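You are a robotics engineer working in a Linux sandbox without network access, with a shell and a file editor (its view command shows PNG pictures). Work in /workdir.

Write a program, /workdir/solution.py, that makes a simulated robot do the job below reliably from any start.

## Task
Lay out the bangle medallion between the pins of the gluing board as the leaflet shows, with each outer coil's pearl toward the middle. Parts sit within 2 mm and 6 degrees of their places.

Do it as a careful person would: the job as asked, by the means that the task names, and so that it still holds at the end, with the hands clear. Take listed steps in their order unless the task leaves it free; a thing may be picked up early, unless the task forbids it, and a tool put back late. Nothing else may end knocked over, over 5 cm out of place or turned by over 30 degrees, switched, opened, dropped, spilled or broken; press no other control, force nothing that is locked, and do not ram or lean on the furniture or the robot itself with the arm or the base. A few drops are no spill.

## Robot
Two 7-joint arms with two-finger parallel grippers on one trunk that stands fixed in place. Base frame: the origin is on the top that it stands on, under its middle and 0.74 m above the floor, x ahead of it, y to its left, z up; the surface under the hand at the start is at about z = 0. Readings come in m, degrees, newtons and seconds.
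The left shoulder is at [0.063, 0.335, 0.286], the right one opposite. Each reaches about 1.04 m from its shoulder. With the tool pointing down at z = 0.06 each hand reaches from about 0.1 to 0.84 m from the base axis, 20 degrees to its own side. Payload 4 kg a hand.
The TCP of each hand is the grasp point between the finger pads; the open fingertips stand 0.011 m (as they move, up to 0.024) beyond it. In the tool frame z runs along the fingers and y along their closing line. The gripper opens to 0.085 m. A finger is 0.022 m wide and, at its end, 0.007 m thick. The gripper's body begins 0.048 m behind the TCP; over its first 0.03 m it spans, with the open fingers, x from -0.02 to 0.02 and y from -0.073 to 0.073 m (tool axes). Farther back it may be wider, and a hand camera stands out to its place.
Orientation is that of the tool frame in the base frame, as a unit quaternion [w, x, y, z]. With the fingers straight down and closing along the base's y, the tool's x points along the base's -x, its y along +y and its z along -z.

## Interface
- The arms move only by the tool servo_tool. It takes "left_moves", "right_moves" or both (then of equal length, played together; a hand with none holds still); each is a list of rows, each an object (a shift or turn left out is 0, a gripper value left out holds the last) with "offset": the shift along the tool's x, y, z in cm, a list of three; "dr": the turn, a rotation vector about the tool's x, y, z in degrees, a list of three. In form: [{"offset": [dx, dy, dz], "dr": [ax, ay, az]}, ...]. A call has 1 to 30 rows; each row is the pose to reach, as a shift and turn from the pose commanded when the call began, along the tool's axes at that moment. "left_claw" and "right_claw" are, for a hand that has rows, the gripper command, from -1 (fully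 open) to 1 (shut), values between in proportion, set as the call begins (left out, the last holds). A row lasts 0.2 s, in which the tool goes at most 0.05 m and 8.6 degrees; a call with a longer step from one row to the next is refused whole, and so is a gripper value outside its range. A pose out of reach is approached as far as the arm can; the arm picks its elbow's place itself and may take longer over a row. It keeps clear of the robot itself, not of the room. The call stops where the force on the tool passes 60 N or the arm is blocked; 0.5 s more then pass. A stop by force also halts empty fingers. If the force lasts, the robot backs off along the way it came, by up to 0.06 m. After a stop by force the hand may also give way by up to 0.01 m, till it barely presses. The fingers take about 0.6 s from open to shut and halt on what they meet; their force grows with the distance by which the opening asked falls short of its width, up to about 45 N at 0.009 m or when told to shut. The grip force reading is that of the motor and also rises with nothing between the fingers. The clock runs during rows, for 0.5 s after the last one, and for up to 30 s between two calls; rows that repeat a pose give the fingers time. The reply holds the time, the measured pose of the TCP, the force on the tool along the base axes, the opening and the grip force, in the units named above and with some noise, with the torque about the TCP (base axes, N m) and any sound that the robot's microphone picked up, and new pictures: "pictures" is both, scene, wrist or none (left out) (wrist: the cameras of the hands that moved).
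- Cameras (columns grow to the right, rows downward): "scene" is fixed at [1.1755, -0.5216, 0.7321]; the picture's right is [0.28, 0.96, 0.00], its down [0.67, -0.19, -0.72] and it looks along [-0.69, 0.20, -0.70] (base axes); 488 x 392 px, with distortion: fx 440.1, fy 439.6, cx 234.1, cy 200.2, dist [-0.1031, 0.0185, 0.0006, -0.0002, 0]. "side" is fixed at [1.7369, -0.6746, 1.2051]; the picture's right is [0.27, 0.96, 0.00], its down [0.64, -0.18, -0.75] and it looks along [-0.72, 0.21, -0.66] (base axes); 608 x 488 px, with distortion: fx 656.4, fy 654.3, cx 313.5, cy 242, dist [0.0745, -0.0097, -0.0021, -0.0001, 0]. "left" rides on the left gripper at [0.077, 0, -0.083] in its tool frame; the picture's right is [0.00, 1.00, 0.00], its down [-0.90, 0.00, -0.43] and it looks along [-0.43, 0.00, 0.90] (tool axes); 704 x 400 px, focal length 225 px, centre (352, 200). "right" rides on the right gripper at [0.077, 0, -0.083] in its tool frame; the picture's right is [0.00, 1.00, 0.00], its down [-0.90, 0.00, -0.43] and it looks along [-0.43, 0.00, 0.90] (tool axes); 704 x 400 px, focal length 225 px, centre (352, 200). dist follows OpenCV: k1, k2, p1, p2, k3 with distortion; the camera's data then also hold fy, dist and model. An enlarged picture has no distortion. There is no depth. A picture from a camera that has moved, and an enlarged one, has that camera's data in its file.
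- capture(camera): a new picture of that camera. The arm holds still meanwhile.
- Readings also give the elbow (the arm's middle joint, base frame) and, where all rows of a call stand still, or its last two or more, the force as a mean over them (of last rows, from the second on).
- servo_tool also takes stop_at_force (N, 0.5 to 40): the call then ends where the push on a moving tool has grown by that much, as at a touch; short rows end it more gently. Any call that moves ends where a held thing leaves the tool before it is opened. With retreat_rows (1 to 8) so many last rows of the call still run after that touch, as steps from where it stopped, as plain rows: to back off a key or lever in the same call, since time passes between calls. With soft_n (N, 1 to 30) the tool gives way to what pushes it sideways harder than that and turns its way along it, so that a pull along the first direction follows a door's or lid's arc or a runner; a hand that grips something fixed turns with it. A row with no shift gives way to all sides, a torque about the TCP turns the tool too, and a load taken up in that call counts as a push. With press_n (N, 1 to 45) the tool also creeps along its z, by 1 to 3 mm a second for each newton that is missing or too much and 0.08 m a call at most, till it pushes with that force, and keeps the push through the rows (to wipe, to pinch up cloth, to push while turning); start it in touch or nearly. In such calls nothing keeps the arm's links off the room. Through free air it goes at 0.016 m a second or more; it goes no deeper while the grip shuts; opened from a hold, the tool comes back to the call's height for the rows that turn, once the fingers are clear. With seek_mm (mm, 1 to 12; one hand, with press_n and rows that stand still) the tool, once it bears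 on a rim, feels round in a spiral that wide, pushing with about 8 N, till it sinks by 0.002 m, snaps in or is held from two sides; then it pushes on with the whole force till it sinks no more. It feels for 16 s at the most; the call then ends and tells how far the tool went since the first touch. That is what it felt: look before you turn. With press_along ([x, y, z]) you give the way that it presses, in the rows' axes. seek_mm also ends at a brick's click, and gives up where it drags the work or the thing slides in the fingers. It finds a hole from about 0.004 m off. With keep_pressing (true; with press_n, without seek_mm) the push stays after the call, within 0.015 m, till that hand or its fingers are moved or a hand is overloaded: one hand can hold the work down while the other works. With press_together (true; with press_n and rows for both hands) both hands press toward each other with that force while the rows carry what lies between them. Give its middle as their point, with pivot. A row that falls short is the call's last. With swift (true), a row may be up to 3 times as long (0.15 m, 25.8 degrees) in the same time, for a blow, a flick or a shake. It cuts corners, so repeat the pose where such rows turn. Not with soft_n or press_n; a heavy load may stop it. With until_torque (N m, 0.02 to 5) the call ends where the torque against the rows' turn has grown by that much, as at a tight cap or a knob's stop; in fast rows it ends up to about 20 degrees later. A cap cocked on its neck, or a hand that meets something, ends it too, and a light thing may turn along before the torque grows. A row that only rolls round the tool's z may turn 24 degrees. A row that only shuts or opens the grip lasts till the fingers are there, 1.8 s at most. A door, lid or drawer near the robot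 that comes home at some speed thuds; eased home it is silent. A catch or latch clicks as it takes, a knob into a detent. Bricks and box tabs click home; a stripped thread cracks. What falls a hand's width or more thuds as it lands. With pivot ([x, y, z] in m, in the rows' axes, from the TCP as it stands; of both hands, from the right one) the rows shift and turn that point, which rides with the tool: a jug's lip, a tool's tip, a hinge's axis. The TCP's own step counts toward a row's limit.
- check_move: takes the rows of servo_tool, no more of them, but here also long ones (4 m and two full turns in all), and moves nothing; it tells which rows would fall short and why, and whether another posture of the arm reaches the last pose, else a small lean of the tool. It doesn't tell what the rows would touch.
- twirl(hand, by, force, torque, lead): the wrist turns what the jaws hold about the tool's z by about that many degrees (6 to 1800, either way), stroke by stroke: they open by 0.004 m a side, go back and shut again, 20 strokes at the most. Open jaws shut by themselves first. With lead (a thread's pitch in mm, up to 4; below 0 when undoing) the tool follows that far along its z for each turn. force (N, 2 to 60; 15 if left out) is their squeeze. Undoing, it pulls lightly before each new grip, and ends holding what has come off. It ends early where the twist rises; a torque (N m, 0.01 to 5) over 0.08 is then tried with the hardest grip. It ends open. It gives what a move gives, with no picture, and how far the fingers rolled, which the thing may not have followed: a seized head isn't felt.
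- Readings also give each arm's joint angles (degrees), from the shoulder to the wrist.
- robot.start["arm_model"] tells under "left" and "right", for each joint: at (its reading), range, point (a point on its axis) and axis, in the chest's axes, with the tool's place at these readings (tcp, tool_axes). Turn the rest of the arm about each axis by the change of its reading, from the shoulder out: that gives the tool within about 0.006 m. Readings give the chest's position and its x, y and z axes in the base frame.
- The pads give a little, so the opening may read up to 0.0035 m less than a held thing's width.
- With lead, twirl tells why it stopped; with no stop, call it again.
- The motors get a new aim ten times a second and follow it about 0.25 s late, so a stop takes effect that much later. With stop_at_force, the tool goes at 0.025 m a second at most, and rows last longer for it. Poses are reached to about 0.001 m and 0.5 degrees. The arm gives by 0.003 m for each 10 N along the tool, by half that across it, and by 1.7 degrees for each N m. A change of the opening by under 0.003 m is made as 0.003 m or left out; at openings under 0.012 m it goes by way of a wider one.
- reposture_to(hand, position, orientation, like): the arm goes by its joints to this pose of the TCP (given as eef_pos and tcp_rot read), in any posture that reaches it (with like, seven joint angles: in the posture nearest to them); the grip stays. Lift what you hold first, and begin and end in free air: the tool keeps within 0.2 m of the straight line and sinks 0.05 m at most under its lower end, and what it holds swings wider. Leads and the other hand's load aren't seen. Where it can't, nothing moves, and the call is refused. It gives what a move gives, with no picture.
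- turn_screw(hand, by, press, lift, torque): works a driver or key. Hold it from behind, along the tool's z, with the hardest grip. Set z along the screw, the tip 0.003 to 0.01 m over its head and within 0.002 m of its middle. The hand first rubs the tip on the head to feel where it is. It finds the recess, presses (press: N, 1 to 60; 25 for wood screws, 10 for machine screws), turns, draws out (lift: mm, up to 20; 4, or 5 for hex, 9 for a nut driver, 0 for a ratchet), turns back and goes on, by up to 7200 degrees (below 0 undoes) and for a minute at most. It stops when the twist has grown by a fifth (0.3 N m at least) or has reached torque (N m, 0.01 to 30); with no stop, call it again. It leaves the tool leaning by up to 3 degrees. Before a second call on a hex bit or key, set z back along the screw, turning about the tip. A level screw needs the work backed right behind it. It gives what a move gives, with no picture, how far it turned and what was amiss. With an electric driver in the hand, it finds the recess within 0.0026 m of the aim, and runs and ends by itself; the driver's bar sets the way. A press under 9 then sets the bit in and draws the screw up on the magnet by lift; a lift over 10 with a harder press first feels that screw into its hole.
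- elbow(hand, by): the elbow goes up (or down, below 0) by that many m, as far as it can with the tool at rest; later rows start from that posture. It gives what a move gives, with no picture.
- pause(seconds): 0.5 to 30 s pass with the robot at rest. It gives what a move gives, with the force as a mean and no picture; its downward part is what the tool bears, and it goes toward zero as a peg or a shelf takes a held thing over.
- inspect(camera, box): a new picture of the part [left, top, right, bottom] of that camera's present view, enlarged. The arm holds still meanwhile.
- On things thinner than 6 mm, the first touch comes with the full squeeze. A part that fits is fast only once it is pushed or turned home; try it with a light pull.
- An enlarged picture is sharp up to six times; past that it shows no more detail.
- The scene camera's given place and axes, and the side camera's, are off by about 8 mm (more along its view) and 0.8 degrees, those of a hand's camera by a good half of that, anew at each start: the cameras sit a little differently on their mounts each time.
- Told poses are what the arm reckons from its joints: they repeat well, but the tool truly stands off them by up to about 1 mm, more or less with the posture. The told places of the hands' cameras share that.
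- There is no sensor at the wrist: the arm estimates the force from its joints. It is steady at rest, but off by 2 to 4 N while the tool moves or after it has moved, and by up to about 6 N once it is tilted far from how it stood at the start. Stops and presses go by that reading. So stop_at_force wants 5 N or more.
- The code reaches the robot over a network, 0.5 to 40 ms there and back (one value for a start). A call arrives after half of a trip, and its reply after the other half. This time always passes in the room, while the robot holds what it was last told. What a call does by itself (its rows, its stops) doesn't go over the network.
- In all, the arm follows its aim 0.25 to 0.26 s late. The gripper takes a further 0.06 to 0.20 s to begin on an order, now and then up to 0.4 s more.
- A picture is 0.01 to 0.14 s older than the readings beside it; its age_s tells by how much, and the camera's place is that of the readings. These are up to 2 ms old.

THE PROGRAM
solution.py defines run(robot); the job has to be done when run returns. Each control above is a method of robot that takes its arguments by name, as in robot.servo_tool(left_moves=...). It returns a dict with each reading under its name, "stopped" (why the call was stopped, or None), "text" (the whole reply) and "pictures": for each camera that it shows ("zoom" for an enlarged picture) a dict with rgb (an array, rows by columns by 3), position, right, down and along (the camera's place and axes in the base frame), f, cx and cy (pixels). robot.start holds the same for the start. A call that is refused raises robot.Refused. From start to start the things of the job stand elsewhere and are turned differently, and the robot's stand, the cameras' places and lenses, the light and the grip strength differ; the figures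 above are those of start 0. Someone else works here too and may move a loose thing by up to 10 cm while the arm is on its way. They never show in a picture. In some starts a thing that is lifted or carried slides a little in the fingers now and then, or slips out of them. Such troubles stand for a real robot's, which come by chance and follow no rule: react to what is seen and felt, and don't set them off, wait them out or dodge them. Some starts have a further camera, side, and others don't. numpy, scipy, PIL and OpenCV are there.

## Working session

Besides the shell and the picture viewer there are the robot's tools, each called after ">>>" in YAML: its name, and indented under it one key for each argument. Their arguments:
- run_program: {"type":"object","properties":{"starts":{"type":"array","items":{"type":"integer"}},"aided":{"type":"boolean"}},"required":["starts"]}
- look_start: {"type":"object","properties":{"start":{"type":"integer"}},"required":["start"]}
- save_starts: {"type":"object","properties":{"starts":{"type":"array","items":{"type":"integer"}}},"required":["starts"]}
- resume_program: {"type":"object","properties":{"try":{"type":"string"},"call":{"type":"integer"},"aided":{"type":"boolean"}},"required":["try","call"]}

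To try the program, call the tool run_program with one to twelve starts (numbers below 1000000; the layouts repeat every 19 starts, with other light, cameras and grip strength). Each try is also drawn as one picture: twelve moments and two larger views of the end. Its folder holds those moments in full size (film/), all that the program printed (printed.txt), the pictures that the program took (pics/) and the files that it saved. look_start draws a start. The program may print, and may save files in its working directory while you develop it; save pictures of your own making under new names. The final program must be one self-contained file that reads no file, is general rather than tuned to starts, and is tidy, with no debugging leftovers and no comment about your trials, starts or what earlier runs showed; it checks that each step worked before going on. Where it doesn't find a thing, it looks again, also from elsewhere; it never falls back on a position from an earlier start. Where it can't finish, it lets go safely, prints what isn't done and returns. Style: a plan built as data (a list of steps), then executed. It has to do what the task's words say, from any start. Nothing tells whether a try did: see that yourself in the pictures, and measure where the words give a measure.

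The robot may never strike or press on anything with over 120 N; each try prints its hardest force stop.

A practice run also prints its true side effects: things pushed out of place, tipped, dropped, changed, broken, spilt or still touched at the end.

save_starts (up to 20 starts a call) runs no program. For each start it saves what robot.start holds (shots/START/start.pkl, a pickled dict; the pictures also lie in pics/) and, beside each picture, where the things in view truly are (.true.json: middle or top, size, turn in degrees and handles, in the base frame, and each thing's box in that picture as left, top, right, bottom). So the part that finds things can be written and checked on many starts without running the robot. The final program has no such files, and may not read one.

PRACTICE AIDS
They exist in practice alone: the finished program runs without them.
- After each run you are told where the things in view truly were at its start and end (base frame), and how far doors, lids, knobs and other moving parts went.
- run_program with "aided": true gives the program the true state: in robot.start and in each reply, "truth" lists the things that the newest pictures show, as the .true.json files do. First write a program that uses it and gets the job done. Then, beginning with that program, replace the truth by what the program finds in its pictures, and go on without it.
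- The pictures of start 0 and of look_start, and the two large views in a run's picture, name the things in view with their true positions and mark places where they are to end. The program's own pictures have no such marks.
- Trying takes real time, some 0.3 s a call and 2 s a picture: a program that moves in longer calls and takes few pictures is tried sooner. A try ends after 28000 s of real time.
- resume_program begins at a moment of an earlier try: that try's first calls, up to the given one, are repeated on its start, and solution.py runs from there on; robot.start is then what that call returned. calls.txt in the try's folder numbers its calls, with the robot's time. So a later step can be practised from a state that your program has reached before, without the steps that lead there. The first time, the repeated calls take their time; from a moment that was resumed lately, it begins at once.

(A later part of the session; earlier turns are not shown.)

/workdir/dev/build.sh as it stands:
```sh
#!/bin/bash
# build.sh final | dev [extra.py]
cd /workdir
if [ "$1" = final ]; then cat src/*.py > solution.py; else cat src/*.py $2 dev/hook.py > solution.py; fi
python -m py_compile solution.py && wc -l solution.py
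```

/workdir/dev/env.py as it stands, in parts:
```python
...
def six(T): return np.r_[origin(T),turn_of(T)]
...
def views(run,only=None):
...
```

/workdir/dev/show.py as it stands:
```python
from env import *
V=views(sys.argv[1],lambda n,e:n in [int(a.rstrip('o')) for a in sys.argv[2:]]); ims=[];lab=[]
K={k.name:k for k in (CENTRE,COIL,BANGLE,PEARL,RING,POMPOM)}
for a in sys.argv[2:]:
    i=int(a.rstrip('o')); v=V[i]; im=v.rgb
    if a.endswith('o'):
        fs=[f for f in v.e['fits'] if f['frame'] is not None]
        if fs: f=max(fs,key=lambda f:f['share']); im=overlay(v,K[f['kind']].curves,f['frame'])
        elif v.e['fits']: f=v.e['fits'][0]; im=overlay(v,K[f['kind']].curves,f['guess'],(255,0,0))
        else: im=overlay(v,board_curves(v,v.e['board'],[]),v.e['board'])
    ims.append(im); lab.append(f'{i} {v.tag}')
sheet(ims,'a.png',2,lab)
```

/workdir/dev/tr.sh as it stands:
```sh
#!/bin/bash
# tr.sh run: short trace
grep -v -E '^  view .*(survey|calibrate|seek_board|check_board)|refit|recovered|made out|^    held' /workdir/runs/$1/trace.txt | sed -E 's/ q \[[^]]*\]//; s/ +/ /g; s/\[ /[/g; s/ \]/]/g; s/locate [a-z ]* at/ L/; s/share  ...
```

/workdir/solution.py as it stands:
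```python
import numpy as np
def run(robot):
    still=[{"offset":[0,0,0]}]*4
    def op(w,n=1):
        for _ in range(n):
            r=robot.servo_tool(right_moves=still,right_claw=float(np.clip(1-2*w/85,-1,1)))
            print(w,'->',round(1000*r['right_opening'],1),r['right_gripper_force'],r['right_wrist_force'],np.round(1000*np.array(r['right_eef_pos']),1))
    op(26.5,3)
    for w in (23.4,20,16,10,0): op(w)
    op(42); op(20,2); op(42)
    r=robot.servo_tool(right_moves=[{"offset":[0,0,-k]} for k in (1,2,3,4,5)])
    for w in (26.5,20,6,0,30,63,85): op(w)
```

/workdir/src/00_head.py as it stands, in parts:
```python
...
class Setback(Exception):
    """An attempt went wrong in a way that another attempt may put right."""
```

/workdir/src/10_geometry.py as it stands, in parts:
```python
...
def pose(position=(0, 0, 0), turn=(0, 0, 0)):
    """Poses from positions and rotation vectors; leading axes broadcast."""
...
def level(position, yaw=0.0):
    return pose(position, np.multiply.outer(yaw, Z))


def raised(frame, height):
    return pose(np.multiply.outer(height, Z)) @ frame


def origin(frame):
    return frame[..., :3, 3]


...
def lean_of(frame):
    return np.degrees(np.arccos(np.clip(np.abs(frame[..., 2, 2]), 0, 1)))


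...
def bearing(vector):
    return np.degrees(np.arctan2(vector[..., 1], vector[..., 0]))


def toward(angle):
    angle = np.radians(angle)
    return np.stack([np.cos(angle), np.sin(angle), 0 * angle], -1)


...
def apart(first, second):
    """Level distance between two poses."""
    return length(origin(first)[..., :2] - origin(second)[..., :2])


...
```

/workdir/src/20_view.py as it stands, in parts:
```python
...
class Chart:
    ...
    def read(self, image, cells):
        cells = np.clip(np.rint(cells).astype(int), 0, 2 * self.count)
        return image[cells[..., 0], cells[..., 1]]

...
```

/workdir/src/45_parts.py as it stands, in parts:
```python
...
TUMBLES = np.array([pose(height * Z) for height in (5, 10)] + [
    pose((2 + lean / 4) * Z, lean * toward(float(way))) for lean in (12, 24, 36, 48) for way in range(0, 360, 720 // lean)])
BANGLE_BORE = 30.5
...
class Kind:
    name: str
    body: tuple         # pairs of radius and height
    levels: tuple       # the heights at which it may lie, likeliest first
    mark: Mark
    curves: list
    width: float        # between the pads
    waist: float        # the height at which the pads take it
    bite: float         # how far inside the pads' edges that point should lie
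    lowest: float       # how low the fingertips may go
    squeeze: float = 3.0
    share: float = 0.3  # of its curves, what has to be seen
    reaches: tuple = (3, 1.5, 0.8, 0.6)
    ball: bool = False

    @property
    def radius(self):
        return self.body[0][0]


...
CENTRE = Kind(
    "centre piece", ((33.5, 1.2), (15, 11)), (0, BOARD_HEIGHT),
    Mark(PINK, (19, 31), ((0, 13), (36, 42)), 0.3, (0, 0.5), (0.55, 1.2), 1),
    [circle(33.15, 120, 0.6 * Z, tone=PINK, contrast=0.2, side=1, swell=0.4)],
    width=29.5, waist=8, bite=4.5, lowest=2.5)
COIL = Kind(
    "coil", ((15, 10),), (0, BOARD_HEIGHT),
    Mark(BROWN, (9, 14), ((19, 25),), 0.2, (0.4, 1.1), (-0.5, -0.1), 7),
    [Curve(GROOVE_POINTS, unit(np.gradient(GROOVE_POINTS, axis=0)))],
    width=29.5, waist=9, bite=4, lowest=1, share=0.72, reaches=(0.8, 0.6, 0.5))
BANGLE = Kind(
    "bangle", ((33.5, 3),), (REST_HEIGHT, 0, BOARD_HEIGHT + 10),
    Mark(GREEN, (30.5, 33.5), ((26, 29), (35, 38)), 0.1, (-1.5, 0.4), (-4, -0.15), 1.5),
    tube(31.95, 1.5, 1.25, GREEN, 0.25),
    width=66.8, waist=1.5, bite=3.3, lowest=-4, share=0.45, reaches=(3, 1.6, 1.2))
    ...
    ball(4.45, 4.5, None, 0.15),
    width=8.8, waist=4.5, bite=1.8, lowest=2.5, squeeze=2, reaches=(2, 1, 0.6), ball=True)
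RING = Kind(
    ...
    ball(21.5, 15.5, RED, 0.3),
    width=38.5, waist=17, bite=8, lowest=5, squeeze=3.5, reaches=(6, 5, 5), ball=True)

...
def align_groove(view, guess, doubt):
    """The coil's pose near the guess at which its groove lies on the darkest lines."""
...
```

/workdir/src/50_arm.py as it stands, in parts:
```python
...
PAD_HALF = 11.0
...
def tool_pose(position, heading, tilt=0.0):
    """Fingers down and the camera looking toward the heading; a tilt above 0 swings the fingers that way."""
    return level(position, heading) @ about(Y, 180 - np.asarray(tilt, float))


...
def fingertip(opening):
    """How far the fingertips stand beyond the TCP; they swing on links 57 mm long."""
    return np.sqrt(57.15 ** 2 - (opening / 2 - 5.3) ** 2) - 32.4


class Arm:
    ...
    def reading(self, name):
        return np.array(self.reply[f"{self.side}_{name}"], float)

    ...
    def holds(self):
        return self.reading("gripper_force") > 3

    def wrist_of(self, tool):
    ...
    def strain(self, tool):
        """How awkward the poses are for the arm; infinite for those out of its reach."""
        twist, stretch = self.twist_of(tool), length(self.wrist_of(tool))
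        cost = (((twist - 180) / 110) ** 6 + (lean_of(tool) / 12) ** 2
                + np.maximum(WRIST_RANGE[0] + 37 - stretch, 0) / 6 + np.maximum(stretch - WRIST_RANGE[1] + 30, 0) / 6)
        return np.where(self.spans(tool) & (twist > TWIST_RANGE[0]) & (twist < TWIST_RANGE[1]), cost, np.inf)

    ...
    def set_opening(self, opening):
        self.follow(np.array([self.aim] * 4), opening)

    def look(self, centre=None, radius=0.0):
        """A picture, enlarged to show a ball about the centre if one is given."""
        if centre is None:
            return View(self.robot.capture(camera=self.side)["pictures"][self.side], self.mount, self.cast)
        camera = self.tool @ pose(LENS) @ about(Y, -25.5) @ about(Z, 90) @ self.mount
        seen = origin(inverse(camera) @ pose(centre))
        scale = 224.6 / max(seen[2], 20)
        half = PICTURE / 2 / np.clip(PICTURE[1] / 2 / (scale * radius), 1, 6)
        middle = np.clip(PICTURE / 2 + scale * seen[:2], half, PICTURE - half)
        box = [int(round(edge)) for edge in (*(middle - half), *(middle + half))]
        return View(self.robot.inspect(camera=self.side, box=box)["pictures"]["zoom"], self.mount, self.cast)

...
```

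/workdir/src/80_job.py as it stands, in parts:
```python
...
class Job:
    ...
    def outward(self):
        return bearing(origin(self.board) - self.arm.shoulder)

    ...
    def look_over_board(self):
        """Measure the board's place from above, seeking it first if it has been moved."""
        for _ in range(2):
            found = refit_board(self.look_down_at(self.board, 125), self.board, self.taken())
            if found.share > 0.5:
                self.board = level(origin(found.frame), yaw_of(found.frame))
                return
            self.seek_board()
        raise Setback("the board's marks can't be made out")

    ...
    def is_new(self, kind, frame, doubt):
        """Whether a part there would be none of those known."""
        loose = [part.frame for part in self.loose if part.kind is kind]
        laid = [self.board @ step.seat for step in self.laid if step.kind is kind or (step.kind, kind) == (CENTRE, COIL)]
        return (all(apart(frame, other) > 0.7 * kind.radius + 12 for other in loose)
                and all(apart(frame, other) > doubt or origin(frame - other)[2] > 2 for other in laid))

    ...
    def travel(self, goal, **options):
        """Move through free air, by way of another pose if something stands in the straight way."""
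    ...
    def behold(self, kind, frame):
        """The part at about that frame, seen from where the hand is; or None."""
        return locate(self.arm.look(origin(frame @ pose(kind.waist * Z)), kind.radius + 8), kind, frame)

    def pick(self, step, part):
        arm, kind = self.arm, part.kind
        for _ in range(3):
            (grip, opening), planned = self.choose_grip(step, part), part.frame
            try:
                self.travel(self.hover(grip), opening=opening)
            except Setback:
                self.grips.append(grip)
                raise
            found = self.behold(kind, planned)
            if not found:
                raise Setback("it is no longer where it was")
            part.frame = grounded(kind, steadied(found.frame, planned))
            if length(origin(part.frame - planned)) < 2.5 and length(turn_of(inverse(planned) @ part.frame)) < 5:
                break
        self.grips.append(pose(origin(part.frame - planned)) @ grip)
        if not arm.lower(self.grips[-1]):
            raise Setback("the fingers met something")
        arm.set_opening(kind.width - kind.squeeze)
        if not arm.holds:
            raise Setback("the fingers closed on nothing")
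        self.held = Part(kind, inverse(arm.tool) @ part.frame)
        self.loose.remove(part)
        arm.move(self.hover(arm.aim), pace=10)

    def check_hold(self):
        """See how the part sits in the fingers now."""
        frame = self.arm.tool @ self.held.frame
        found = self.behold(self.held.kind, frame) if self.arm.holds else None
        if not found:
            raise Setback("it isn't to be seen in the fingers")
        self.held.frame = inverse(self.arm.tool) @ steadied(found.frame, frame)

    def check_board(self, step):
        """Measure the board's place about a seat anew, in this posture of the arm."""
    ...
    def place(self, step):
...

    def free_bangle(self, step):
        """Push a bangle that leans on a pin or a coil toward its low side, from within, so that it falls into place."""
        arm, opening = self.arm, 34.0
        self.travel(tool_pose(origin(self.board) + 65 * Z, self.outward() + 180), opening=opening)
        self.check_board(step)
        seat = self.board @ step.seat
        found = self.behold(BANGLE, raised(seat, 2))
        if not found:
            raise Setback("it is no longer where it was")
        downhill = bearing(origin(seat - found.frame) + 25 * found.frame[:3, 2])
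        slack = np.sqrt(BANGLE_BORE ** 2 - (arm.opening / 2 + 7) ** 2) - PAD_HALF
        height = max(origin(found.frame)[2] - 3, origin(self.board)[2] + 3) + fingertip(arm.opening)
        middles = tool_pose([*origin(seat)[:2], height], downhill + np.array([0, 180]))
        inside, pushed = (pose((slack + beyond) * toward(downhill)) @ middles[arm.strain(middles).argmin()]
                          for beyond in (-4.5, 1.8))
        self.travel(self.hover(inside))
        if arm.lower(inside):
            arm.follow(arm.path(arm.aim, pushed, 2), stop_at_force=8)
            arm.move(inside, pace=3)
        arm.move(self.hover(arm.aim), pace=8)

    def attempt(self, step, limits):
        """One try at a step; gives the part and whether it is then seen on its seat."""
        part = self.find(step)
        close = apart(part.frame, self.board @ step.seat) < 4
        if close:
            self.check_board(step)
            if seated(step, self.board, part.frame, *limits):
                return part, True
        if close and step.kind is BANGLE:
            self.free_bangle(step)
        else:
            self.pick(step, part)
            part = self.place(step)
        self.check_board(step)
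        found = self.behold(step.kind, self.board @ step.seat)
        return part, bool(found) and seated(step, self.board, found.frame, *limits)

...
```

>>> resume_program:
  try: "016_start3"
  call: 34

```text
start 3: the program ran to its end; ended at 80 s after 20 calls; force stops 0; side effects: none; picture: runs/017_start3/film.png
truly, at the start (base frame, m): pink centre piece middle [0.46, -0.265, 0.006], turned 142.0 degrees; pearl coil middle [0.683, -0.399, 0.005], turned -58.0 degrees; pearl coil middle [0.717, -0.478, 0.005], turned -163.0 degrees; pearl coil middle [0.608, -0.501, 0.005], turned -153.0 degrees; pearl coil middle [0.652, -0.467, 0.005], turned -60.0 degrees; pearl coil middle [0.571, -0.574, 0.005], turned 91.0 degrees; pearl coil middle [0.683, -0.597, 0.005], turned -111.0 degrees; pearl coil middle [0.528, -0.621, 0.005], turned 153.0 degrees; pearl coil middle [0.658, -0.653, 0.005], turned 32.0 degrees; thin bangle middle [0.384, -0.176, 0.018], turned 135.0 degrees; thin bangle middle [0.315, -0.245, 0.018], turned 135.0 degrees; thin bangle middle [0.246, -0.315, 0.018], turned 135.0 degrees; loose pearl middle [0.414, -0.347, 0.017], turned 132.0 degrees; hanging ring middle [0.341, -0.418, 0.004], turned 139.0 degrees; tight pompom middle [0.581, -0.293, 0.017], turned -172.0 degrees; medallion leaflet middle [0.291, -0.598, 0.133], turned 133.0 degrees
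truly, at the end (base frame, m): pink centre piece middle [0.461, -0.265, 0.006], turned 143.0 degrees; pearl coil middle [0.683, -0.399, 0.005], turned -58.0 degrees; pearl coil middle [0.717, -0.478, 0.005], turned -163.0 degrees; pearl coil middle [0.608, -0.501, 0.005], turned -153.0 degrees; pearl coil middle [0.652, -0.467, 0.005], turned -60.0 degrees; pearl coil middle [0.571, -0.574, 0.005], turned 91.0 degrees; pearl coil middle [0.683, -0.597, 0.005], turned -111.0 degrees; pearl coil middle [0.528, -0.621, 0.005], turned 153.0 degrees; pearl coil middle [0.658, -0.653, 0.005], turned 32.0 degrees; thin bangle middle [0.384, -0.176, 0.018], turned 135.0 degrees; thin bangle middle [0.315, -0.245, 0.018], turned 135.0 degrees; thin bangle middle [0.246, -0.315, 0.018], turned 135.0 degrees; loose pearl middle [0.414, -0.347, 0.017], turned 132.0 degrees; hanging ring middle [0.341, -0.418, 0.004], turned 139.0 degrees; tight pompom middle [0.581, -0.293, 0.017], turned -172.0 degrees; pearl stand middle [0.414, -0.347, 0.007], turned 132.0 degrees
26.5 -> 29.6 5.9 [-1.6, 0.6, 0.8] [ 461.5 -265.5   27.4]
26.5 -> 29.6 5.2 [-1.6, 0.6, 0.8] [ 461.5 -265.5   27.4]
26.5 -> 29.6 5.4 [-1.7, 0.6, 0.8] [ 461.5 -265.5   27.4]
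23.4 -> 29.6 18.2 [-1.7, -0.3, 1.6] [ 461.4 -265.5   27.4]
20 -> 29.6 18.8 [-1.7, -0.2, 1.8] [ 461.4 -265.5   27.4]
16 -> 29.6 18.5 [-1.8, -0.3, 1.6] [ 461.4 -265.5   27.4]
10 -> 29.6 19.0 [-1.8, -0.2, 1.7] [ 461.4 -265.5   27.4]
0 -> 29.6 19.0 [-1.7, -0.3, 1.7] [ 461.4 -265.5   27.4]
42 -> 41.5 0.0 [-1.8, -0.3, 1.5] [ 461.4 -265.5   27.4]
20 -> 29.6 17.5 [-1.8, -0.3, 1.6] [ 461.4 -265.5   27.4]
20 -> 29.6 18.0 [-1.9, -0.4, 1.5] [ 461.4 -265.5   27.4]
42 -> 41.5 0.1 [-1.7, -0.3, 1.4] [ 461.4 -265.5   27.4]
26.5 -> 26.7 0.1 [-0.4, 0.2, 0.4] [ 461.1 -265.6   77.8]
20 -> 19.7 0.1 [-0.4, 0.1, 0.4] [ 461.1 -265.6   77.8]
6 -> 5.5 0.0 [-0.5, 0.0, 0.2] [ 461.1 -265.6   77.8]
0 -> 0.0 16.7 [-0.5, 0.1, 0.3] [ 461.1 -265.5   77.8]
30 -> 29.9 0.0 [-0.5, 0.2, 0.3] [ 461.1 -265.6   77.8]
63 -> 62.9 0.1 [-0.5, 0.2, 0.3] [ 461.1 -265.6   77.8]
85 -> 84.7 0.0 [-0.5, 0.1, 0.2] [ 461.1 -265.5   77.8]
```

```bash
cd /workdir; W=175 dev/tr.sh 016_start0 | sed -n '/== bangle 1/,$p' | head -70
```

```text
== bangle 1
 view 102 down c333 t331 p[242.2 -321.9 142.7] h-160 tw192 lean10 F [0.4 0.5 0.4] op 85.0/0
  L [283.2 -306.3 12.3] yaw -0.0 lean 3.4 moved [-0.5 0.8 -3.7] -0.0 0.92/166 T d[-0.8 -0.3] z-4
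  L [283.2 -306.3 12.3] yaw -0.0 lean 3.4 moved [-0.5 0.8 -3.7] -0.0 0.92/166 T d[-0.8 -0.3] z-4
  L [283.4 -306.2 14.7] yaw -0.0 lean 0.0 moved [-0.3 0.9 14.7] -0.0 0.81/146 T d[-0.6 -0.2] z-1
 grip p[285.5 -305.2 27.6] h-155 tw194 lean10 op 79.8 held [0.2 -0 15.6] cpu 0.2
 view 103 pick c335 t333 p[286.1 -304.2 74.2] h-155 tw194 lean10 F [-0.5 0.3 1.4] op 80.3/0
  L [283.6 -306.1 15.2] yaw 0.0 lean 0.2 moved [0.4 0.1 2.9] 0.0 0.96/172 T d[-0.4 -0.1] z-1
 grip p[285.8 -305.1 30.9] h-155 tw194 lean10 op 79.8 held [0.3 0 15.5] cpu 0.3
 view 104 pick c337 t334 p[286.1 -304.4 74.6] h-155 tw194 lean10 F [0.8 0 1.2] op 80.3/0
  L [283.4 -306.3 15.1] yaw 0.0 lean 0.2 moved [-0.2 -0.1 -0.5] 0.0 0.94/169 T d[-0.6 -0.3] z-1
 lower True err [0.3 0.3 0.1] F [1.4 1.3 0.1]
 picked op 66.7/17 [-0.1 -0.1 15.8]
 board [496.23 -451.27 17.15] -134.94 0.64/150
 view 106 hold c344 t343 p[499.1 -449.3 74.1] h-155 tw216 lean10 F [-1.2 0.9 -0.4] op 66.7/17
  L [497.5 -449.5 59.4] yaw 0.0 lean 0.1 moved [1 0.7 0.9] 0.0 0.82/147 T d[0.5 0.5] z0 tilt 1
 lower True err [0.4 0.1 0.1] F [-0.5 1 1]
 view 107 hold c353 t350 p[498.3 -450.9 49.1] h-155 tw216 lean10 F [-0.5 1 1] op 66.7/17
  L [496.5 -450.7 34.7] yaw 0.3 lean 0.2 moved [-0.1 0.4 0.3] 0.0 0.90/162 T d[0.5 0.3] z1 tilt 1
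 board [496.15 -451.07 17.23] -134.92 0.70/164
 view 109 attempt c363 t358 p[497.7 -451.3 73.9] h-155 tw216 lean10 F [-0.2 1.3 -0.4] op 71.4/0
  L [495 -451.8 18.4] yaw -134.9 lean 0.0 moved [-1.2 -0.7 -0.1] 0.0 0.93/167 T d[-1 0.2] z-1
 seated bangle 1 False [1.4 -0.3 -0.1] lean 0.0 
 view 110 down c365 t360 p[431.8 -474.5 100.1] h-160 tw220 lean0 F [1.4 0.9 -1.3] op 85.0/0
  L [495.6 -451.2 18.5] yaw -134.7 lean 0.0 moved [-0.6 0 0.1] 0.2 0.94/169 T d[-0.4 0.8] z-1
 board [496.35 -451.06 17.21] -134.96 0.95/172
 seated bangle 1 True [0.6 -0.4 0.1] lean 0.0 
== bangle 2
 view 112 down c368 t362 p[324.7 -298.9 98.3] h-110 tw242 lean0 F [0 -0.6 -0.4] op 85.0/0
  L [349.9 -233.7 14.2] yaw 0.1 lean 0.0 moved [1.2 0.9 -1.8] 0.1 0.94/169 T d[-0.1 0.3] z-2
 grip p[349.9 -233.7 29.8] h-105 tw236 lean0 op 79.8 held [-0 -0 15.6] cpu 0.4
 view 113 pick c370 t364 p[350.5 -232.8 72.3] h-105 tw236 lean0 F [0.1 -1.8 0.3] op 80.0/0
  L [350.1 -233.9 15.3] yaw 0.1 lean 0.0 moved [0.2 -0.2 1.1] -0.0 0.98/176 T d[0.1 0.1] z-1
 lower True err [0.1 0.4 0.4] F [-0.7 1 -0.4]
 picked op 66.7/17 [-0.4 -0.1 15.9]
 board [496.22 -450.89 17.3] -134.94 0.71/159
 view 115 hold c377 t372 p[496.2 -451.8 72.1] h-142 tw233 lean0 F [0.7 -0.6 -1] op 66.7/16
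  L [495.3 -451.2 56.3] yaw -37.4 lean 0.3 moved [-0.5 0.7 0.1] 0.0 0.81/146 T d[-0.7 -0.2] z0 tilt 1
 lower True err [0.3 0.3 -0] F [-0.6 0.7 -0.1]
 view 116 hold c386 t379 p[497.4 -451.2 48.7] h-143 tw232 lean0 F [-0.6 0.7 -0.1] op 66.7/17
  L [496.7 -450.6 33.2] yaw -37.6 lean 0.2 moved [0.1 -0 0.3] 0.0 0.79/143 T d[-0.3 0.4] z0 tilt 1
 board [496.16 -451.1 17.18] -134.94 0.75/166
 view 118 attempt c392 t383 p[496.1 -451.5 72.2] h-142 tw233 lean0 F [2 -0.9 -0.4] op 71.0/0
  L [495.1 -449.2 25.2] yaw -135.0 lean 6.1 moved [-1.1 1.9 3.9] -0.1 0.88/159 T d[0.1 -0.2] z4 tilt 7
 seated bangle 2 False [-0.6 -2.1 3.9] lean 6.1 
 view 119 down c394 t385 p[438.1 -485.7 103.1] h-150 tw232 lean0 F [-0.2 0 -1] op 84.6/0
  L [495.3 -449.4 25.3] yaw -135.2 lean 8.4 moved [-0.9 1.5 3.8] -0.2 0.91/163 T d[0.3 -0.4] z4 tilt 7
  L [495.2 -448.9 24.7] yaw 0.1 lean 0.0 moved [-1 2 -3.3] 0.1 0.81/145 T d[0.2 0.1] z4 tilt 7
 board [496.29 -451.11 17.29] -134.94 0.93/147
 seated bangle 2 False [-0.6 -1.9 3.8] lean 8.4 
 board [496 -451.12 17.31] -134.84 0.68/187
 view 122 free_bangle c398 t388 p[496.8 -451.4 82] h165 tw180 lean0 F [0.5 0.8 -0.2] op 33.9/0
  L [495.1 -451.9 18.7] yaw -134.8 lean 0.0 moved [-0.9 -0.8 -4.8] -0.0 0.66/119 T d[-0.9 0.1] z-0
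 lower True err [-0.3 -0.4 -0.3] F [1.1 -2.6 3.3]
 board [496.16 -449.83 17.09] -134.97 0.70/160
 view 124 attempt c412 t401 p[498.6 -447.7 71.5] h-139 tw236 lean0 F [0.3 1.1 -1] op 33.9/0
  L [495.2 -450 18.4] yaw -135.0 lean 0.0 moved [-1 -0.1 -2.9] 0.0 0.61/110 T d[-0.8 0] z-1
 seated bangle 2 False [0.8 -0.6 -2.9] lean 0.0 
 view 125 down c414 t402 p[435.4 -482.2 106.1] h-150 tw232 lean0 F [0.2 0 0.9] op 85.0/0
  L [493.3 -443.6 24.7] yaw -135.3 lean 8.4 moved [-2 5.8 -0.6] -0.1 0.89/160 T d[-0.7 0.4] z8 tilt 14
  L [493.6 -444.1 26.6] yaw 0.6 lean 14.9 moved [-1.8 5.3 -1.4] 0.6 0.96/172 T d[-0.4 -0.1] z10 tilt 14
!! choose_grip the fingers can't get at it
!! pick the fingers can't get at it
 view 126 down c417 t406 p[436.9 -483.3 98.9] h-150 tw231 lean0 F [0.3 2.1 -0.4] op 85.0/0
 view 127 down c419 t407 p[434.4 -478.1 107.7] h-150 tw231 lean0 F [1 0.3 -1.9] op 85.0/0
  L [493.6 -444.2 26.8] yaw 0.6 lean 14.9 moved [0 -0 0.2] -0.0 0.95/171 T d[-0.4 -0.2] z10 tilt 14
!! choose_grip the fingers can't get at it
!! pick the fingers can't get at it
 view 128 down c422 t410 p[437.6 -483.2 99] h-150 tw231 lean0 F [-0.1 -0.4 2] op 85.0/0
survey cpu 5.5 ba(494,-444,27) ba(415,-162,16) pe(463,-318,12) ha(371,-368,0) po(155,-417,0) leaflet ([390.0, -562.0, 0.0, 0.0, 0.0, 44.0], 5) rests 3
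```

```bash
cd /workdir; W=175 dev/tr.sh 016_start10 | sed -n '/== coil 8/,$p' | head -12;  W=175 dev/tr.sh 016_start10 | sed -n '/== coil 2/,/== coil 5/p' | grep -E 'STOP|down|survey|L |grip' | cut -c1-150
```

```text
== coil 8
 view 122 down c354 t451 p[374.4 -86.3 80.9] h-170 tw151 lean0 F [-1.2 -1.3 -1.5] op 85.1/0
survey cpu 7.1 co(441,-74,0) ba(282,-339,16) ba(350,-267,16) ba(417,-197,16) pe(449,-281,12) ha(232,-261,0) po(330,-439,0) leaflet ([330.0, -598.0, 0.0, 0.0, 0.0, 30.0], 10) r
 view 131 down c369 t480 p[389.7 -29.5 82.3] h140 tw97 lean0 F [-0.3 -0.1 0.5] op 85.1/0
survey cpu 7.6 co(512,-497,18) ba(281,-339,16) ba(350,-267,16) ba(417,-197,16) pe(449,-281,12) ha(231,-261,0) po(330,-437,0) leaflet ([330.0, -598.0, 0.0, 0.0, 0.0, 30.0], 10)
 view 140 down c384 t510 p[524.2 -428.9 99.3] h80 tw91 lean0 F [-2 -1.1 -0.6] op 85.1/0
  L [526.4 -487.6 18] yaw 48.1 lean 14.5 moved [14 9.8 -8] 50.3 0.75/93 T d[-4.6 -2.6] z0 dyaw -86.9
!! choose_grip the fingers can't get at it
!! pick the fingers can't get at it
 view 141 down c387 t522 p[494.5 -382.9 100] h90 tw96 lean0 F [-1.4 0.1 0.2] op 85.1/0
 view 142 down c389 t523 p[526 -418.8 98.9] h90 tw100 lean0 F [-0.1 0 -1.5] op 85.1/0
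  L [528.4 -488.3 19.4] yaw 106.8 lean 13.9 moved [2 -0.7 1.3] 58.7 0.87/108 T d[-2.6 -3.3] z1 dyaw -28.2
 view 28 down c72 t90 p[481.3 -668.2 82.3] h-130 tw268 lean0 F [-1.5 -0.2 1.1] op 85.1/0
  L [525.4 -612.1 -0] yaw -41.5 lean 0.0 moved [0.6 3.8 -0] -41.5 1.00/124 T d[-1.6 -0.1] z-0 dyaw 0.5
 grip p[519 -607.6 28.9] h145 tw176 lean0 op 42.5 held [7.8 0 29] cpu 1.6
  L [525.4 -611.6 0.5] yaw -41.0 lean 0.0 moved [-0 0.4 0.5] 0.5 1.00/124 T d[-1.6 0.4] z0 dyaw 1.0
 STOPPED stopped in row 5 (right hand): the held thing left the tool; the commanded pose is now the measured one p[518.7 -606.9 77.1] h145 tw176 lean0
 view 30 down c87 t107 p[429.7 -427.6 99] h160 tw174 lean0 F [-0.5 -0.6 0.5] op 84.9/0
 view 31 down c89 t109 p[472.3 -567.8 81.3] h140 tw170 lean1 F [-1.5 1.4 1.6] op 84.9/0
  L [523.1 -612.3 0.1] yaw -37.0 lean 0.0 moved [-1.7 -0.4 0.1] -37.0 1.00/124 T d[-2.9 0.7] z0 dyaw 0.0
 grip p[521.6 -616.5 29.6] h70 tw98 lean5 op 42.5 held [-7 -0 28.9] cpu 1.9
  L [523.1 -612.6 0.5] yaw -37.2 lean 0.0 moved [-0.1 -0.3 0.4] -0.2 1.00/124 T d[-2.9 0.4] z0 dyaw -0.2
  L [493.1 -501.9 47] yaw 87.9 lean 0.5 moved [-2.2 -0.7 -0.5] -2.0 0.90/112 T d[-0.9 -0.9] z-0 dyaw -1.1 tilt 1
  L [495 -500.2 18.5] yaw 87.8 lean 0.2 moved [-0 -0.2 -0.1] -1.7 0.91/113 T d[-1 -1.2] z-0 dyaw -2.2
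  L [495.3 -500.1 18.4] yaw 88.8 lean 0.0 moved [0.2 0.4 0.3] -1.0 0.97/120 T d[-0.7 -1.1] z0 dyaw -1.2
 view 38 down c113 t139 p[558.1 -546.5 81.9] h-160 tw223 lean0 F [0.7 0.2 0.7] op 85.1/0
  L [622.7 -519 -0] yaw 160.8 lean 0.0 moved [0.4 4.4 -0] 160.8 1.00/124 T d[-0.3 0] z-0 dyaw -1.2
 grip p[627.1 -519.7 29.4] h170 tw188 lean5 op 42.5 held [-7 -0 28.9] cpu 0.5
  L [622.8 -519 0.1] yaw 159.8 lean 0.0 moved [0.1 -0 0.2] -1.0 0.98/122 T d[-0.2 -0] z0 dyaw -2.2
 STOPPED stopped in row 4 (right hand): the held thing left the tool; the commanded pose is now the measured one p[544 -492.3 78.2] h147 tw164 lean6 g
 view 40 down c124 t155 p[435.9 -416.6 99.6] h150 tw162 lean0 F [-0.3 0.8 2.1] op 85.1/0
 view 41 down c126 t157 p[481.9 -456 99.5] h150 tw166 lean0 F [-0.4 0.8 0.9] op 85.1/0
survey cpu 6.7 co(727,-583,0) co(559,-663,0) co(691,-424,0) co(659,-472,0) co(607,-605,0) co(255,-353,0) ba(281,-338,16) ba(350,-268,16) ba(419,-198,1
 view 50 down c141 t185 p[658.7 -403.6 82.7] h90 tw96 lean0 F [-0.8 -0.1 0.7] op 85.1/0
  L [656.4 -467.1 -0] yaw 11.3 lean 0.0 moved [-2.2 4.6 -0] 11.3 0.99/123 T d[-2.6 -0.1] z-0 dyaw -0.7
 grip p[659.4 -472.3 29.5] h120 tw131 lean5 op 42.5 held [-8.6 -0 28.9] cpu 1.4
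  L [656.6 -467.3 0.6] yaw 11.8 lean 0.0 moved [0.2 -0.3 0.6] 0.5 1.00/124 T d[-2.4 -0.3] z1 dyaw -0.2
 view 52 down c150 t201 p[460.8 -391.4 99.7] h120 tw128 lean0 F [-1.7 -0.8 0.5] op 85.1/0
survey cpu 7.0 co(657,-467,0) co(625,-457,0) co(604,-604,0) co(690,-424,0) co(560,-664,0) co(727,-582,0) ba(282,-339,16) ba(419,-197,16) ba(350,-267,1
 view 61 down c165 t227 p[655.6 -400.6 82.6] h90 tw96 lean0 F [-1.8 -2.2 -0.4] op 85.1/0
survey cpu 7.0 co(625,-457,0) co(604,-604,0) co(690,-424,0) co(559,-662,0) co(727,-582,0) co(595,-512,0) ba(282,-339,16) ba(350,-269,16) ba(419,-197,1
 view 70 down c180 t258 p[607.6 -444.2 81.3] h80 tw91 lean0 F [-3.5 -1 0.8] op 85.1/0
  L [594.9 -508.9 0.4] yaw 159.2 lean 0.0 moved [0 3.6 0.4] 159.2 1.00/124 T d[-1.1 -0.9] z0 dyaw -0.8
 grip p[597.6 -509.3 30.1] h170 tw189 lean10 op 42.5 held [-7.8 -0 28.8] cpu 0.7
  L [595.7 -509.1 0.1] yaw 158.2 lean 0.0 moved [0.8 -0.2 -0.3] -1.0 1.00/124 T d[-0.3 -1.1] z0 dyaw -1.8
  L [528.8 -487.3 48.3] yaw 133.5 lean 0.2 moved [0 -0.7 0.3] -1.5 0.94/117 T d[-1.2 -0.3] z0 dyaw -3.5
  L [529.8 -485.4 18.7] yaw 139.0 lean 0.2 moved [-0.5 0.3 0.3] 4.2 0.94/117 T d[-1.2 -0.4] z1 dyaw 2.0
  L [530.7 -486.2 18.2] yaw 136.5 lean 0.1 moved [0.3 -0.3 -0.2] 1.5 0.95/118 T d[-0.3 -1.2] z0 dyaw 1.5
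  L [529.6 -486.1 18.3] yaw 134.6 lean 0.0 moved [-0.3 -0.6 0.5] -0.2 0.98/122 T d[-1.4 -1.1] z0 dyaw -0.4
 view 78 down c216 t295 p[565.6 -422.9 81.6] h150 tw160 lean0 F [-1.8 -1.4 -0.5] op 85.1/0
  L [628.9 -457 -0.1] yaw 11.8 lean 0.0 moved [4 0.5 -0.1] 11.8 0.99/123 T d[-2.1 0] z-0 dyaw -0.2
 grip p[631 -460.6 29.9] h120 tw128 lean10 op 42.5 held [-9.4 -0 28.8] cpu 0.8
  L [629.3 -457 0.4] yaw 12.3 lean 0.0 moved [0.4 -0.1 0.5] 0.5 1.00/124 T d[-1.7 -0] z0 dyaw 0.3
 STOPPED stopped in row 5 (right hand): the held thing left the tool; the commanded pose is now the measured one p[612 -457.1 78.5] h159 tw170 lean10 
 view 80 down c226 t311 p[429.7 -426.8 99.8] h160 tw174 lean0 F [-1.8 -0.1 0.3] op 85.1/0
 view 81 down c228 t313 p[544.1 -432.2 80.5] h160 tw172 lean0 F [-2.1 0.8 -0.2] op 85.1/0
survey cpu 6.7 co(690,-424,0) co(605,-604,0) co(728,-583,0) co(561,-664,0) co(441,-74,0) ba(282,-339,16) ba(350,-268,16) ba(418,-198,16) pe(392,-215,1
 view 90 down c243 t340 p[690.1 -355.4 81.6] h90 tw92 lean0 F [-0.6 -0.9 -1.4] op 85.1/0
  L [691.2 -420.6 0.8] yaw 138.3 lean 0.0 moved [1.6 3.2 0.8] 138.3 1.00/124 T d[-0.8 -0.6] z1 dyaw -1.7
 grip p[694.9 -423.2 30.2] h145 tw152 lean5 op 42.5 held [-7 -0 28.9] cpu 0.7
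  L [691.7 -420.8 0.1] yaw 136.8 lean 0.0 moved [0.4 -0.2 -0.7] -1.5 0.98/121 T d[-0.3 -0.8] z0 dyaw -3.2
  L [544 -451 47.7] yaw 178.3 lean 0.2 moved [-0.1 0.5 -0.2] -1.5 0.87/108 T d[-1 0] z-0 dyaw -3.7
  L [544.7 -450.1 19.2] yaw -177.5 lean 0.1 moved [-0 0.3 0.4] 2.8 0.93/115 T d[-0.3 -0.1] z0 dyaw -0.5
  L [545.3 -450.8 18.4] yaw -178.2 lean 0.0 moved [0.8 -0 0.1] 2.0 0.99/123 T d[-0.7 0.2] z0 dyaw -0.2
```

```bash
cd /workdir/dev; python show.py 016_start10 81 40 41 52; python - <<'E'
from env import *
V=views('016_start10',lambda n,e:n in (81,41,52))
for n in (41,52,81):
    print(n,V[n].e['centre'],[(t['centre'],t['yaw'],t['tilt'],t['foot_top_z']) for t in V[n].e['truth'] if t['name']=='pearl coil' and (t['tilt'] or abs(t['centre'][0]-.6)<.06)])
E
```

```text
41 [ 540.54 -489.73   18.  ] [([0.659, -0.467, 0.005], -168.0, 0, [0.0, 0.01]), ([0.596, -0.508, 0.005], -20.0, 0, [0.0, 0.01]), ([0.609, -0.603, 0.005], -81.0, 0, [0.0, 0.01]), ([0.563, -0.663, 0.005], -21.0, 0, [0.0, 0.01])]
52 [ 494.85 -450.36   17.48] [([0.631, -0.457, 0.005], -168.0, 0, [0.0, 0.01]), ([0.596, -0.508, 0.005], -20.0, 0, [0.0, 0.01]), ([0.609, -0.603, 0.005], -81.0, 0, [0.0, 0.01]), ([0.563, -0.663, 0.005], -21.0, 0, [0.0, 0.01])]
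81 [ 607.83 -455.76    0.  ] [([0.617, -0.46, 0.014], -138.0, 44, [0.0, 0.028]), ([0.609, -0.603, 0.005], -81.0, 0, [0.0, 0.01]), ([0.563, -0.663, 0.005], -21.0, 0, [0.0, 0.01])]
```

View /workdir/dev/a.png

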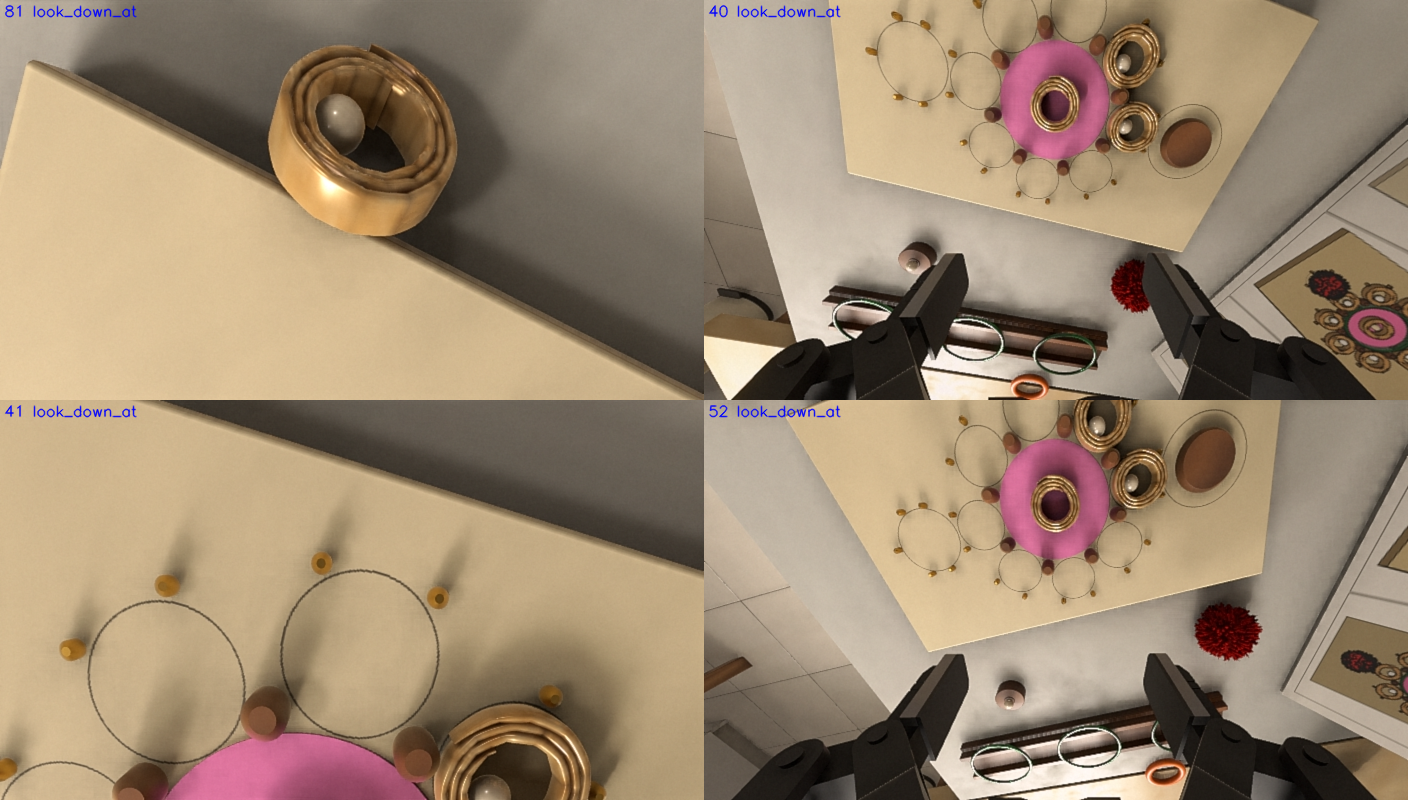

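```bash
cd /workdir; python - <<'E'
import re
def sub(f,a,b,n=1):
    s=open(f).read(); assert s.count(a)>=1,(f,a); open(f,'w').write(s.replace(a,b) if n==0 else s.replace(a,b,n))
sub('src/50_arm.py','''        return self.reading("gripper_force") > 3
''','''        return self.reading("gripper_force") > 2
''')
sub('src/50_arm.py','''    def look(self, centre=None''','''    def grasp(self, width, force):
        """Shut the fingers on a thing of that width, by steps, till they press with about that force."""
        for squeeze in (3, 6.5):
            self.set_opening(width - squeeze)
            if self.reading("gripper_force") > force:
                break

    def look(self, centre=None''')
sub('src/45_parts.py','''    squeeze: float = 3.0
''','''    force: float = 12.0 # the least with which the pads should press
''')
sub('src/45_parts.py','lowest=2.5, squeeze=2, reaches','lowest=2.5, reaches')
sub('src/45_parts.py','width=38.5, waist=17, bite=8, lowest=5, squeeze=3.5,','width=38, waist=17, bite=8, lowest=5, force=5,')
sub('src/80_job.py','''        arm.set_opening(kind.width - kind.squeeze)
        if not arm.holds:
''','''        arm.grasp(kind.width, kind.force)
        if not arm.holds:
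            arm.set_opening(opening)
''')
sub('src/80_job.py','''    def free_bangle(self, step):
        """Push a bangle that leans on a pin or a coil toward its low side, from within, so that it falls into place."""
        arm, opening = self.arm, 34.0
        self.travel(tool_pose(origin(self.board) + 65 * Z, self.outward() + 180), opening=opening)
        self.check_board(step)
        seat = self.board @ step.seat
        found = self.behold(BANGLE, raised(seat, 2))
        if not found:
            raise Setback("it is no longer where it was")
        downhill = bearing(origin(seat - found.frame) + 25 * found.frame[:3, 2])
        slack = np.sqrt(BANGLE_BORE ** 2 - (arm.opening / 2 + 7) ** 2) - PAD_HALF
        height = max(origin(found.frame)[2] - 3, origin(self.board)[2] + 3) + fingertip(arm.opening)
        middles = tool_pose([*origin(seat)[:2], height], downhill + np.array([0, 180]))
        inside, pushed = (pose((slack + beyond) * toward(downhill)) @ middles[arm.strain(middles).argmin()]
                          for beyond in (-4.5, 1.8))
''','''    def free_bangle(self, step, part):
        """Push a bangle that leans on a pin or a coil toward its low side, from within, so that it falls into place."""
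        arm, lying = self.arm, inverse(self.board) @ part.frame
        self.travel(tool_pose(origin(self.board) + 65 * Z, self.outward() + 180), opening=CENTRE.width + 4.5)
        self.check_board(step)
        seat, frame = self.board @ step.seat, self.board @ lying
        downhill = bearing(origin(seat - frame) + 25 * frame[:3, 2])
        slack = np.sqrt(BANGLE_BORE ** 2 - (arm.opening / 2 + 7) ** 2) - PAD_HALF
        low_side = origin(lying)[2] - BANGLE_BORE * np.sin(np.radians(lean_of(lying)))
        height = origin(self.board)[2] + max(low_side - 1, DISC + 1) + fingertip(arm.opening)
        middles = tool_pose([*origin(seat)[:2], height], downhill + np.array([0, 180]))
        inside, pushed = (pose((slack + beyond) * toward(downhill)) @ middles[arm.strain(middles).argmin()]
                          for beyond in (-3 - apart(frame, seat), 1.8))
''')
sub('src/80_job.py','''        close = apart(part.frame, self.board @ step.seat) < 4
''','''        close = apart(part.frame, self.board @ step.seat) < 9
''')
sub('src/80_job.py','self.free_bangle(step)\n','self.free_bangle(step, part)\n')
E
grep -n "is_new" src/*.py; cd dev; cat > t40.py <<'E'
from env import *
V=views('016_start10',lambda n,e:n==81); v=V[81]
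near=level(v.e['centre'])
res=[]
for i,g in enumerate(near@TUMBLES):
    a=align_groove(v,g,14)
    f=fit([v],COIL.curves,a,(3,3,8,0.01),COIL.reaches)
    res.append((f.share,i,six(g),six(f.frame),lean_of(f.frame)))
for r in sorted(res,key=lambda r:-r[0])[:8]: print(*r)
print(origin(v.camera))
E
python t40.py
```

```text
src/80_job.py:99:                if (missing and self.may_lie(frame) and self.is_new(kind, frame, 12) and screen.gap(np.eye(4), sight) > 0
src/80_job.py:113:    def is_new(self, kind, frame, doubt):
src/80_job.py:264:            if found and self.is_new(kind, found.frame, 3) and (best is None or found.count > best.count):
0.6290322580645161 41 [ 607.83 -455.76   14.     33.94   33.94    0.  ] [ 612.11 -458.2     9.58   54.09  -33.49  140.98] 47.319242746046505
0.532258064516129 22 [ 607.83 -455.76   11.     27.58   23.14    0.  ] [ 613.05 -458.77    9.13   35.91   14.98   37.91] 38.17333030959338
0.532258064516129 40 [ 607.83 -455.76   14.     41.57   24.      0.  ] [ 612.72 -455.9    11.71    7.46   51.24  -91.57] 46.034265340407664
0.4596774193548387 42 [ 607.83 -455.76   14.     24.     41.57    0.  ] [ 612.22 -459.73    8.14  -60.68   37.79 -161.24] 47.7933981721933
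0.4274193548387097 23 [ 607.83 -455.76   11.     18.     31.18    0.  ] [ 613.03 -459.97    5.15   39.65   13.73   70.09] 39.26375732868685
0.4032258064516129 21 [ 607.83 -455.76   11.     33.83   12.31    0.  ] [ 614.16 -458.3     6.9    14.48   36.96  -85.78] 35.93242302662843
0.3467741935483871 10 [ 607.83 -455.76    8.     12.     20.78    0.  ] [ 614.62 -460.19    3.9   -11.6    34.21 -108.08] 30.82698221546843
0.33064516129032256 39 [ 607.83 -455.76   14.     46.36   12.42    0.  ] [ 615.49 -458.53    8.21   45.55  -16.48   67.59] 45.47921850748346
[ 612.23 -458.55  160.17]
```

```bash
cd /workdir; python - <<'E'
def sub(f,a,b,n=1):
    s=open(f).read(); assert s.count(a)>=1,(f,a); open(f,'w').write(s.replace(a,b,n))
sub('src/80_job.py','''    def is_new(self, kind, frame, doubt):
        """Whether a part there would be none of those known."""
        loose = [part.frame for part in self.loose if part.kind is kind]
        laid = [self.board @ step.seat for step in self.laid if step.kind is kind or (step.kind, kind) == (CENTRE, COIL)]
        return (all(apart(frame, other) > 0.7 * kind.radius + 12 for other in loose)
                and all(apart(frame, other) > doubt or origin(frame - other)[2] > 2 for other in laid))
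''','''    def is_new(self, kind, frame):
        """Whether a part there would be none of those known, nor a piece of one."""
        alike = {COIL: (COIL, CENTRE), PEARL: (PEARL, COIL)}.get(kind, (kind,))
        loose = [part.frame for part in self.loose if part.kind in alike]
        laid = [self.board @ step.seat for step in self.laid if step.kind in alike]
        return (all(apart(frame, other) > 0.7 * kind.radius + 12 for other in loose)
                and all(apart(frame, other) > 12 or origin(frame - other)[2] > 0.65 * kind.body[0][1] for other in laid))
''')
sub('src/80_job.py','self.is_new(kind, frame, 12)','self.is_new(kind, frame)')
sub('src/80_job.py','self.is_new(kind, found.frame, 3)','self.is_new(kind, found.frame)')
E
for r in runs/01[4-6]_*; do echo $r $(sed -n '/== pearl/,/== hanging/p' $r/trace.txt | grep -A1 -E '^  view' | grep -oE 'view [0-9]+ [a-z_]+|share [0-9.]+' | tr '\n' ' ' | sed -E 's/view [0-9]+ (check_board|survey) (share [0-9.]+ )?//g; s/view [0-9]+ //g; s/share //g; s/look_down_at/d/g;s/check_hold/h/g' | cut -c1-200); done; dev/build.sh dev
```

```text
runs/014_start1 d 1.00 pick 1.00 h 0.76 h 0.81 verify 0.89
runs/014_start5 d 1.00 pick 0.93 h 0.62 h 0.62 verify 0.78
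runs/015_start0 d 1.00 pick 1.00 h 0.57 h 0.74 h 0.64 verify 0.93
runs/015_start6 d 1.00 pick 1.00 h 0.78 h 0.81 verify 1.00
runs/015_start8 d 0.96 pick 1.00 h 0.89 h 0.78 verify 0.78
runs/015_start9 d 1.00 pick 1.00 h 0.60 h 0.76 verify 0.97
runs/016_start0
runs/016_start10
runs/016_start14 d 1.00 pick 1.00 h 0.64 h 0.76 attempt 0.82
runs/016_start18 d 0.99 pick 1.00 h 0.64 h 0.86 attempt 0.89
runs/016_start3 d 1.00 pick 1.00 d 0.87 d 0.72 pick 0.67 d 0.86 d 0.46 pick 0.94 d 0.83 d 0.57 pick 0.93 d 0.82 d 0.50 pick 0.85 pick 0.86 d 0.83 d 0.53 pick 0.85 pick 0.89 d 0.87 d 0.46 pick 0.81 pick 0.88 d 0.71
runs/016_start9 d 1.00 pick 1.00 h 0.62 h 0.74 attempt 0.93
1428 solution.py
```

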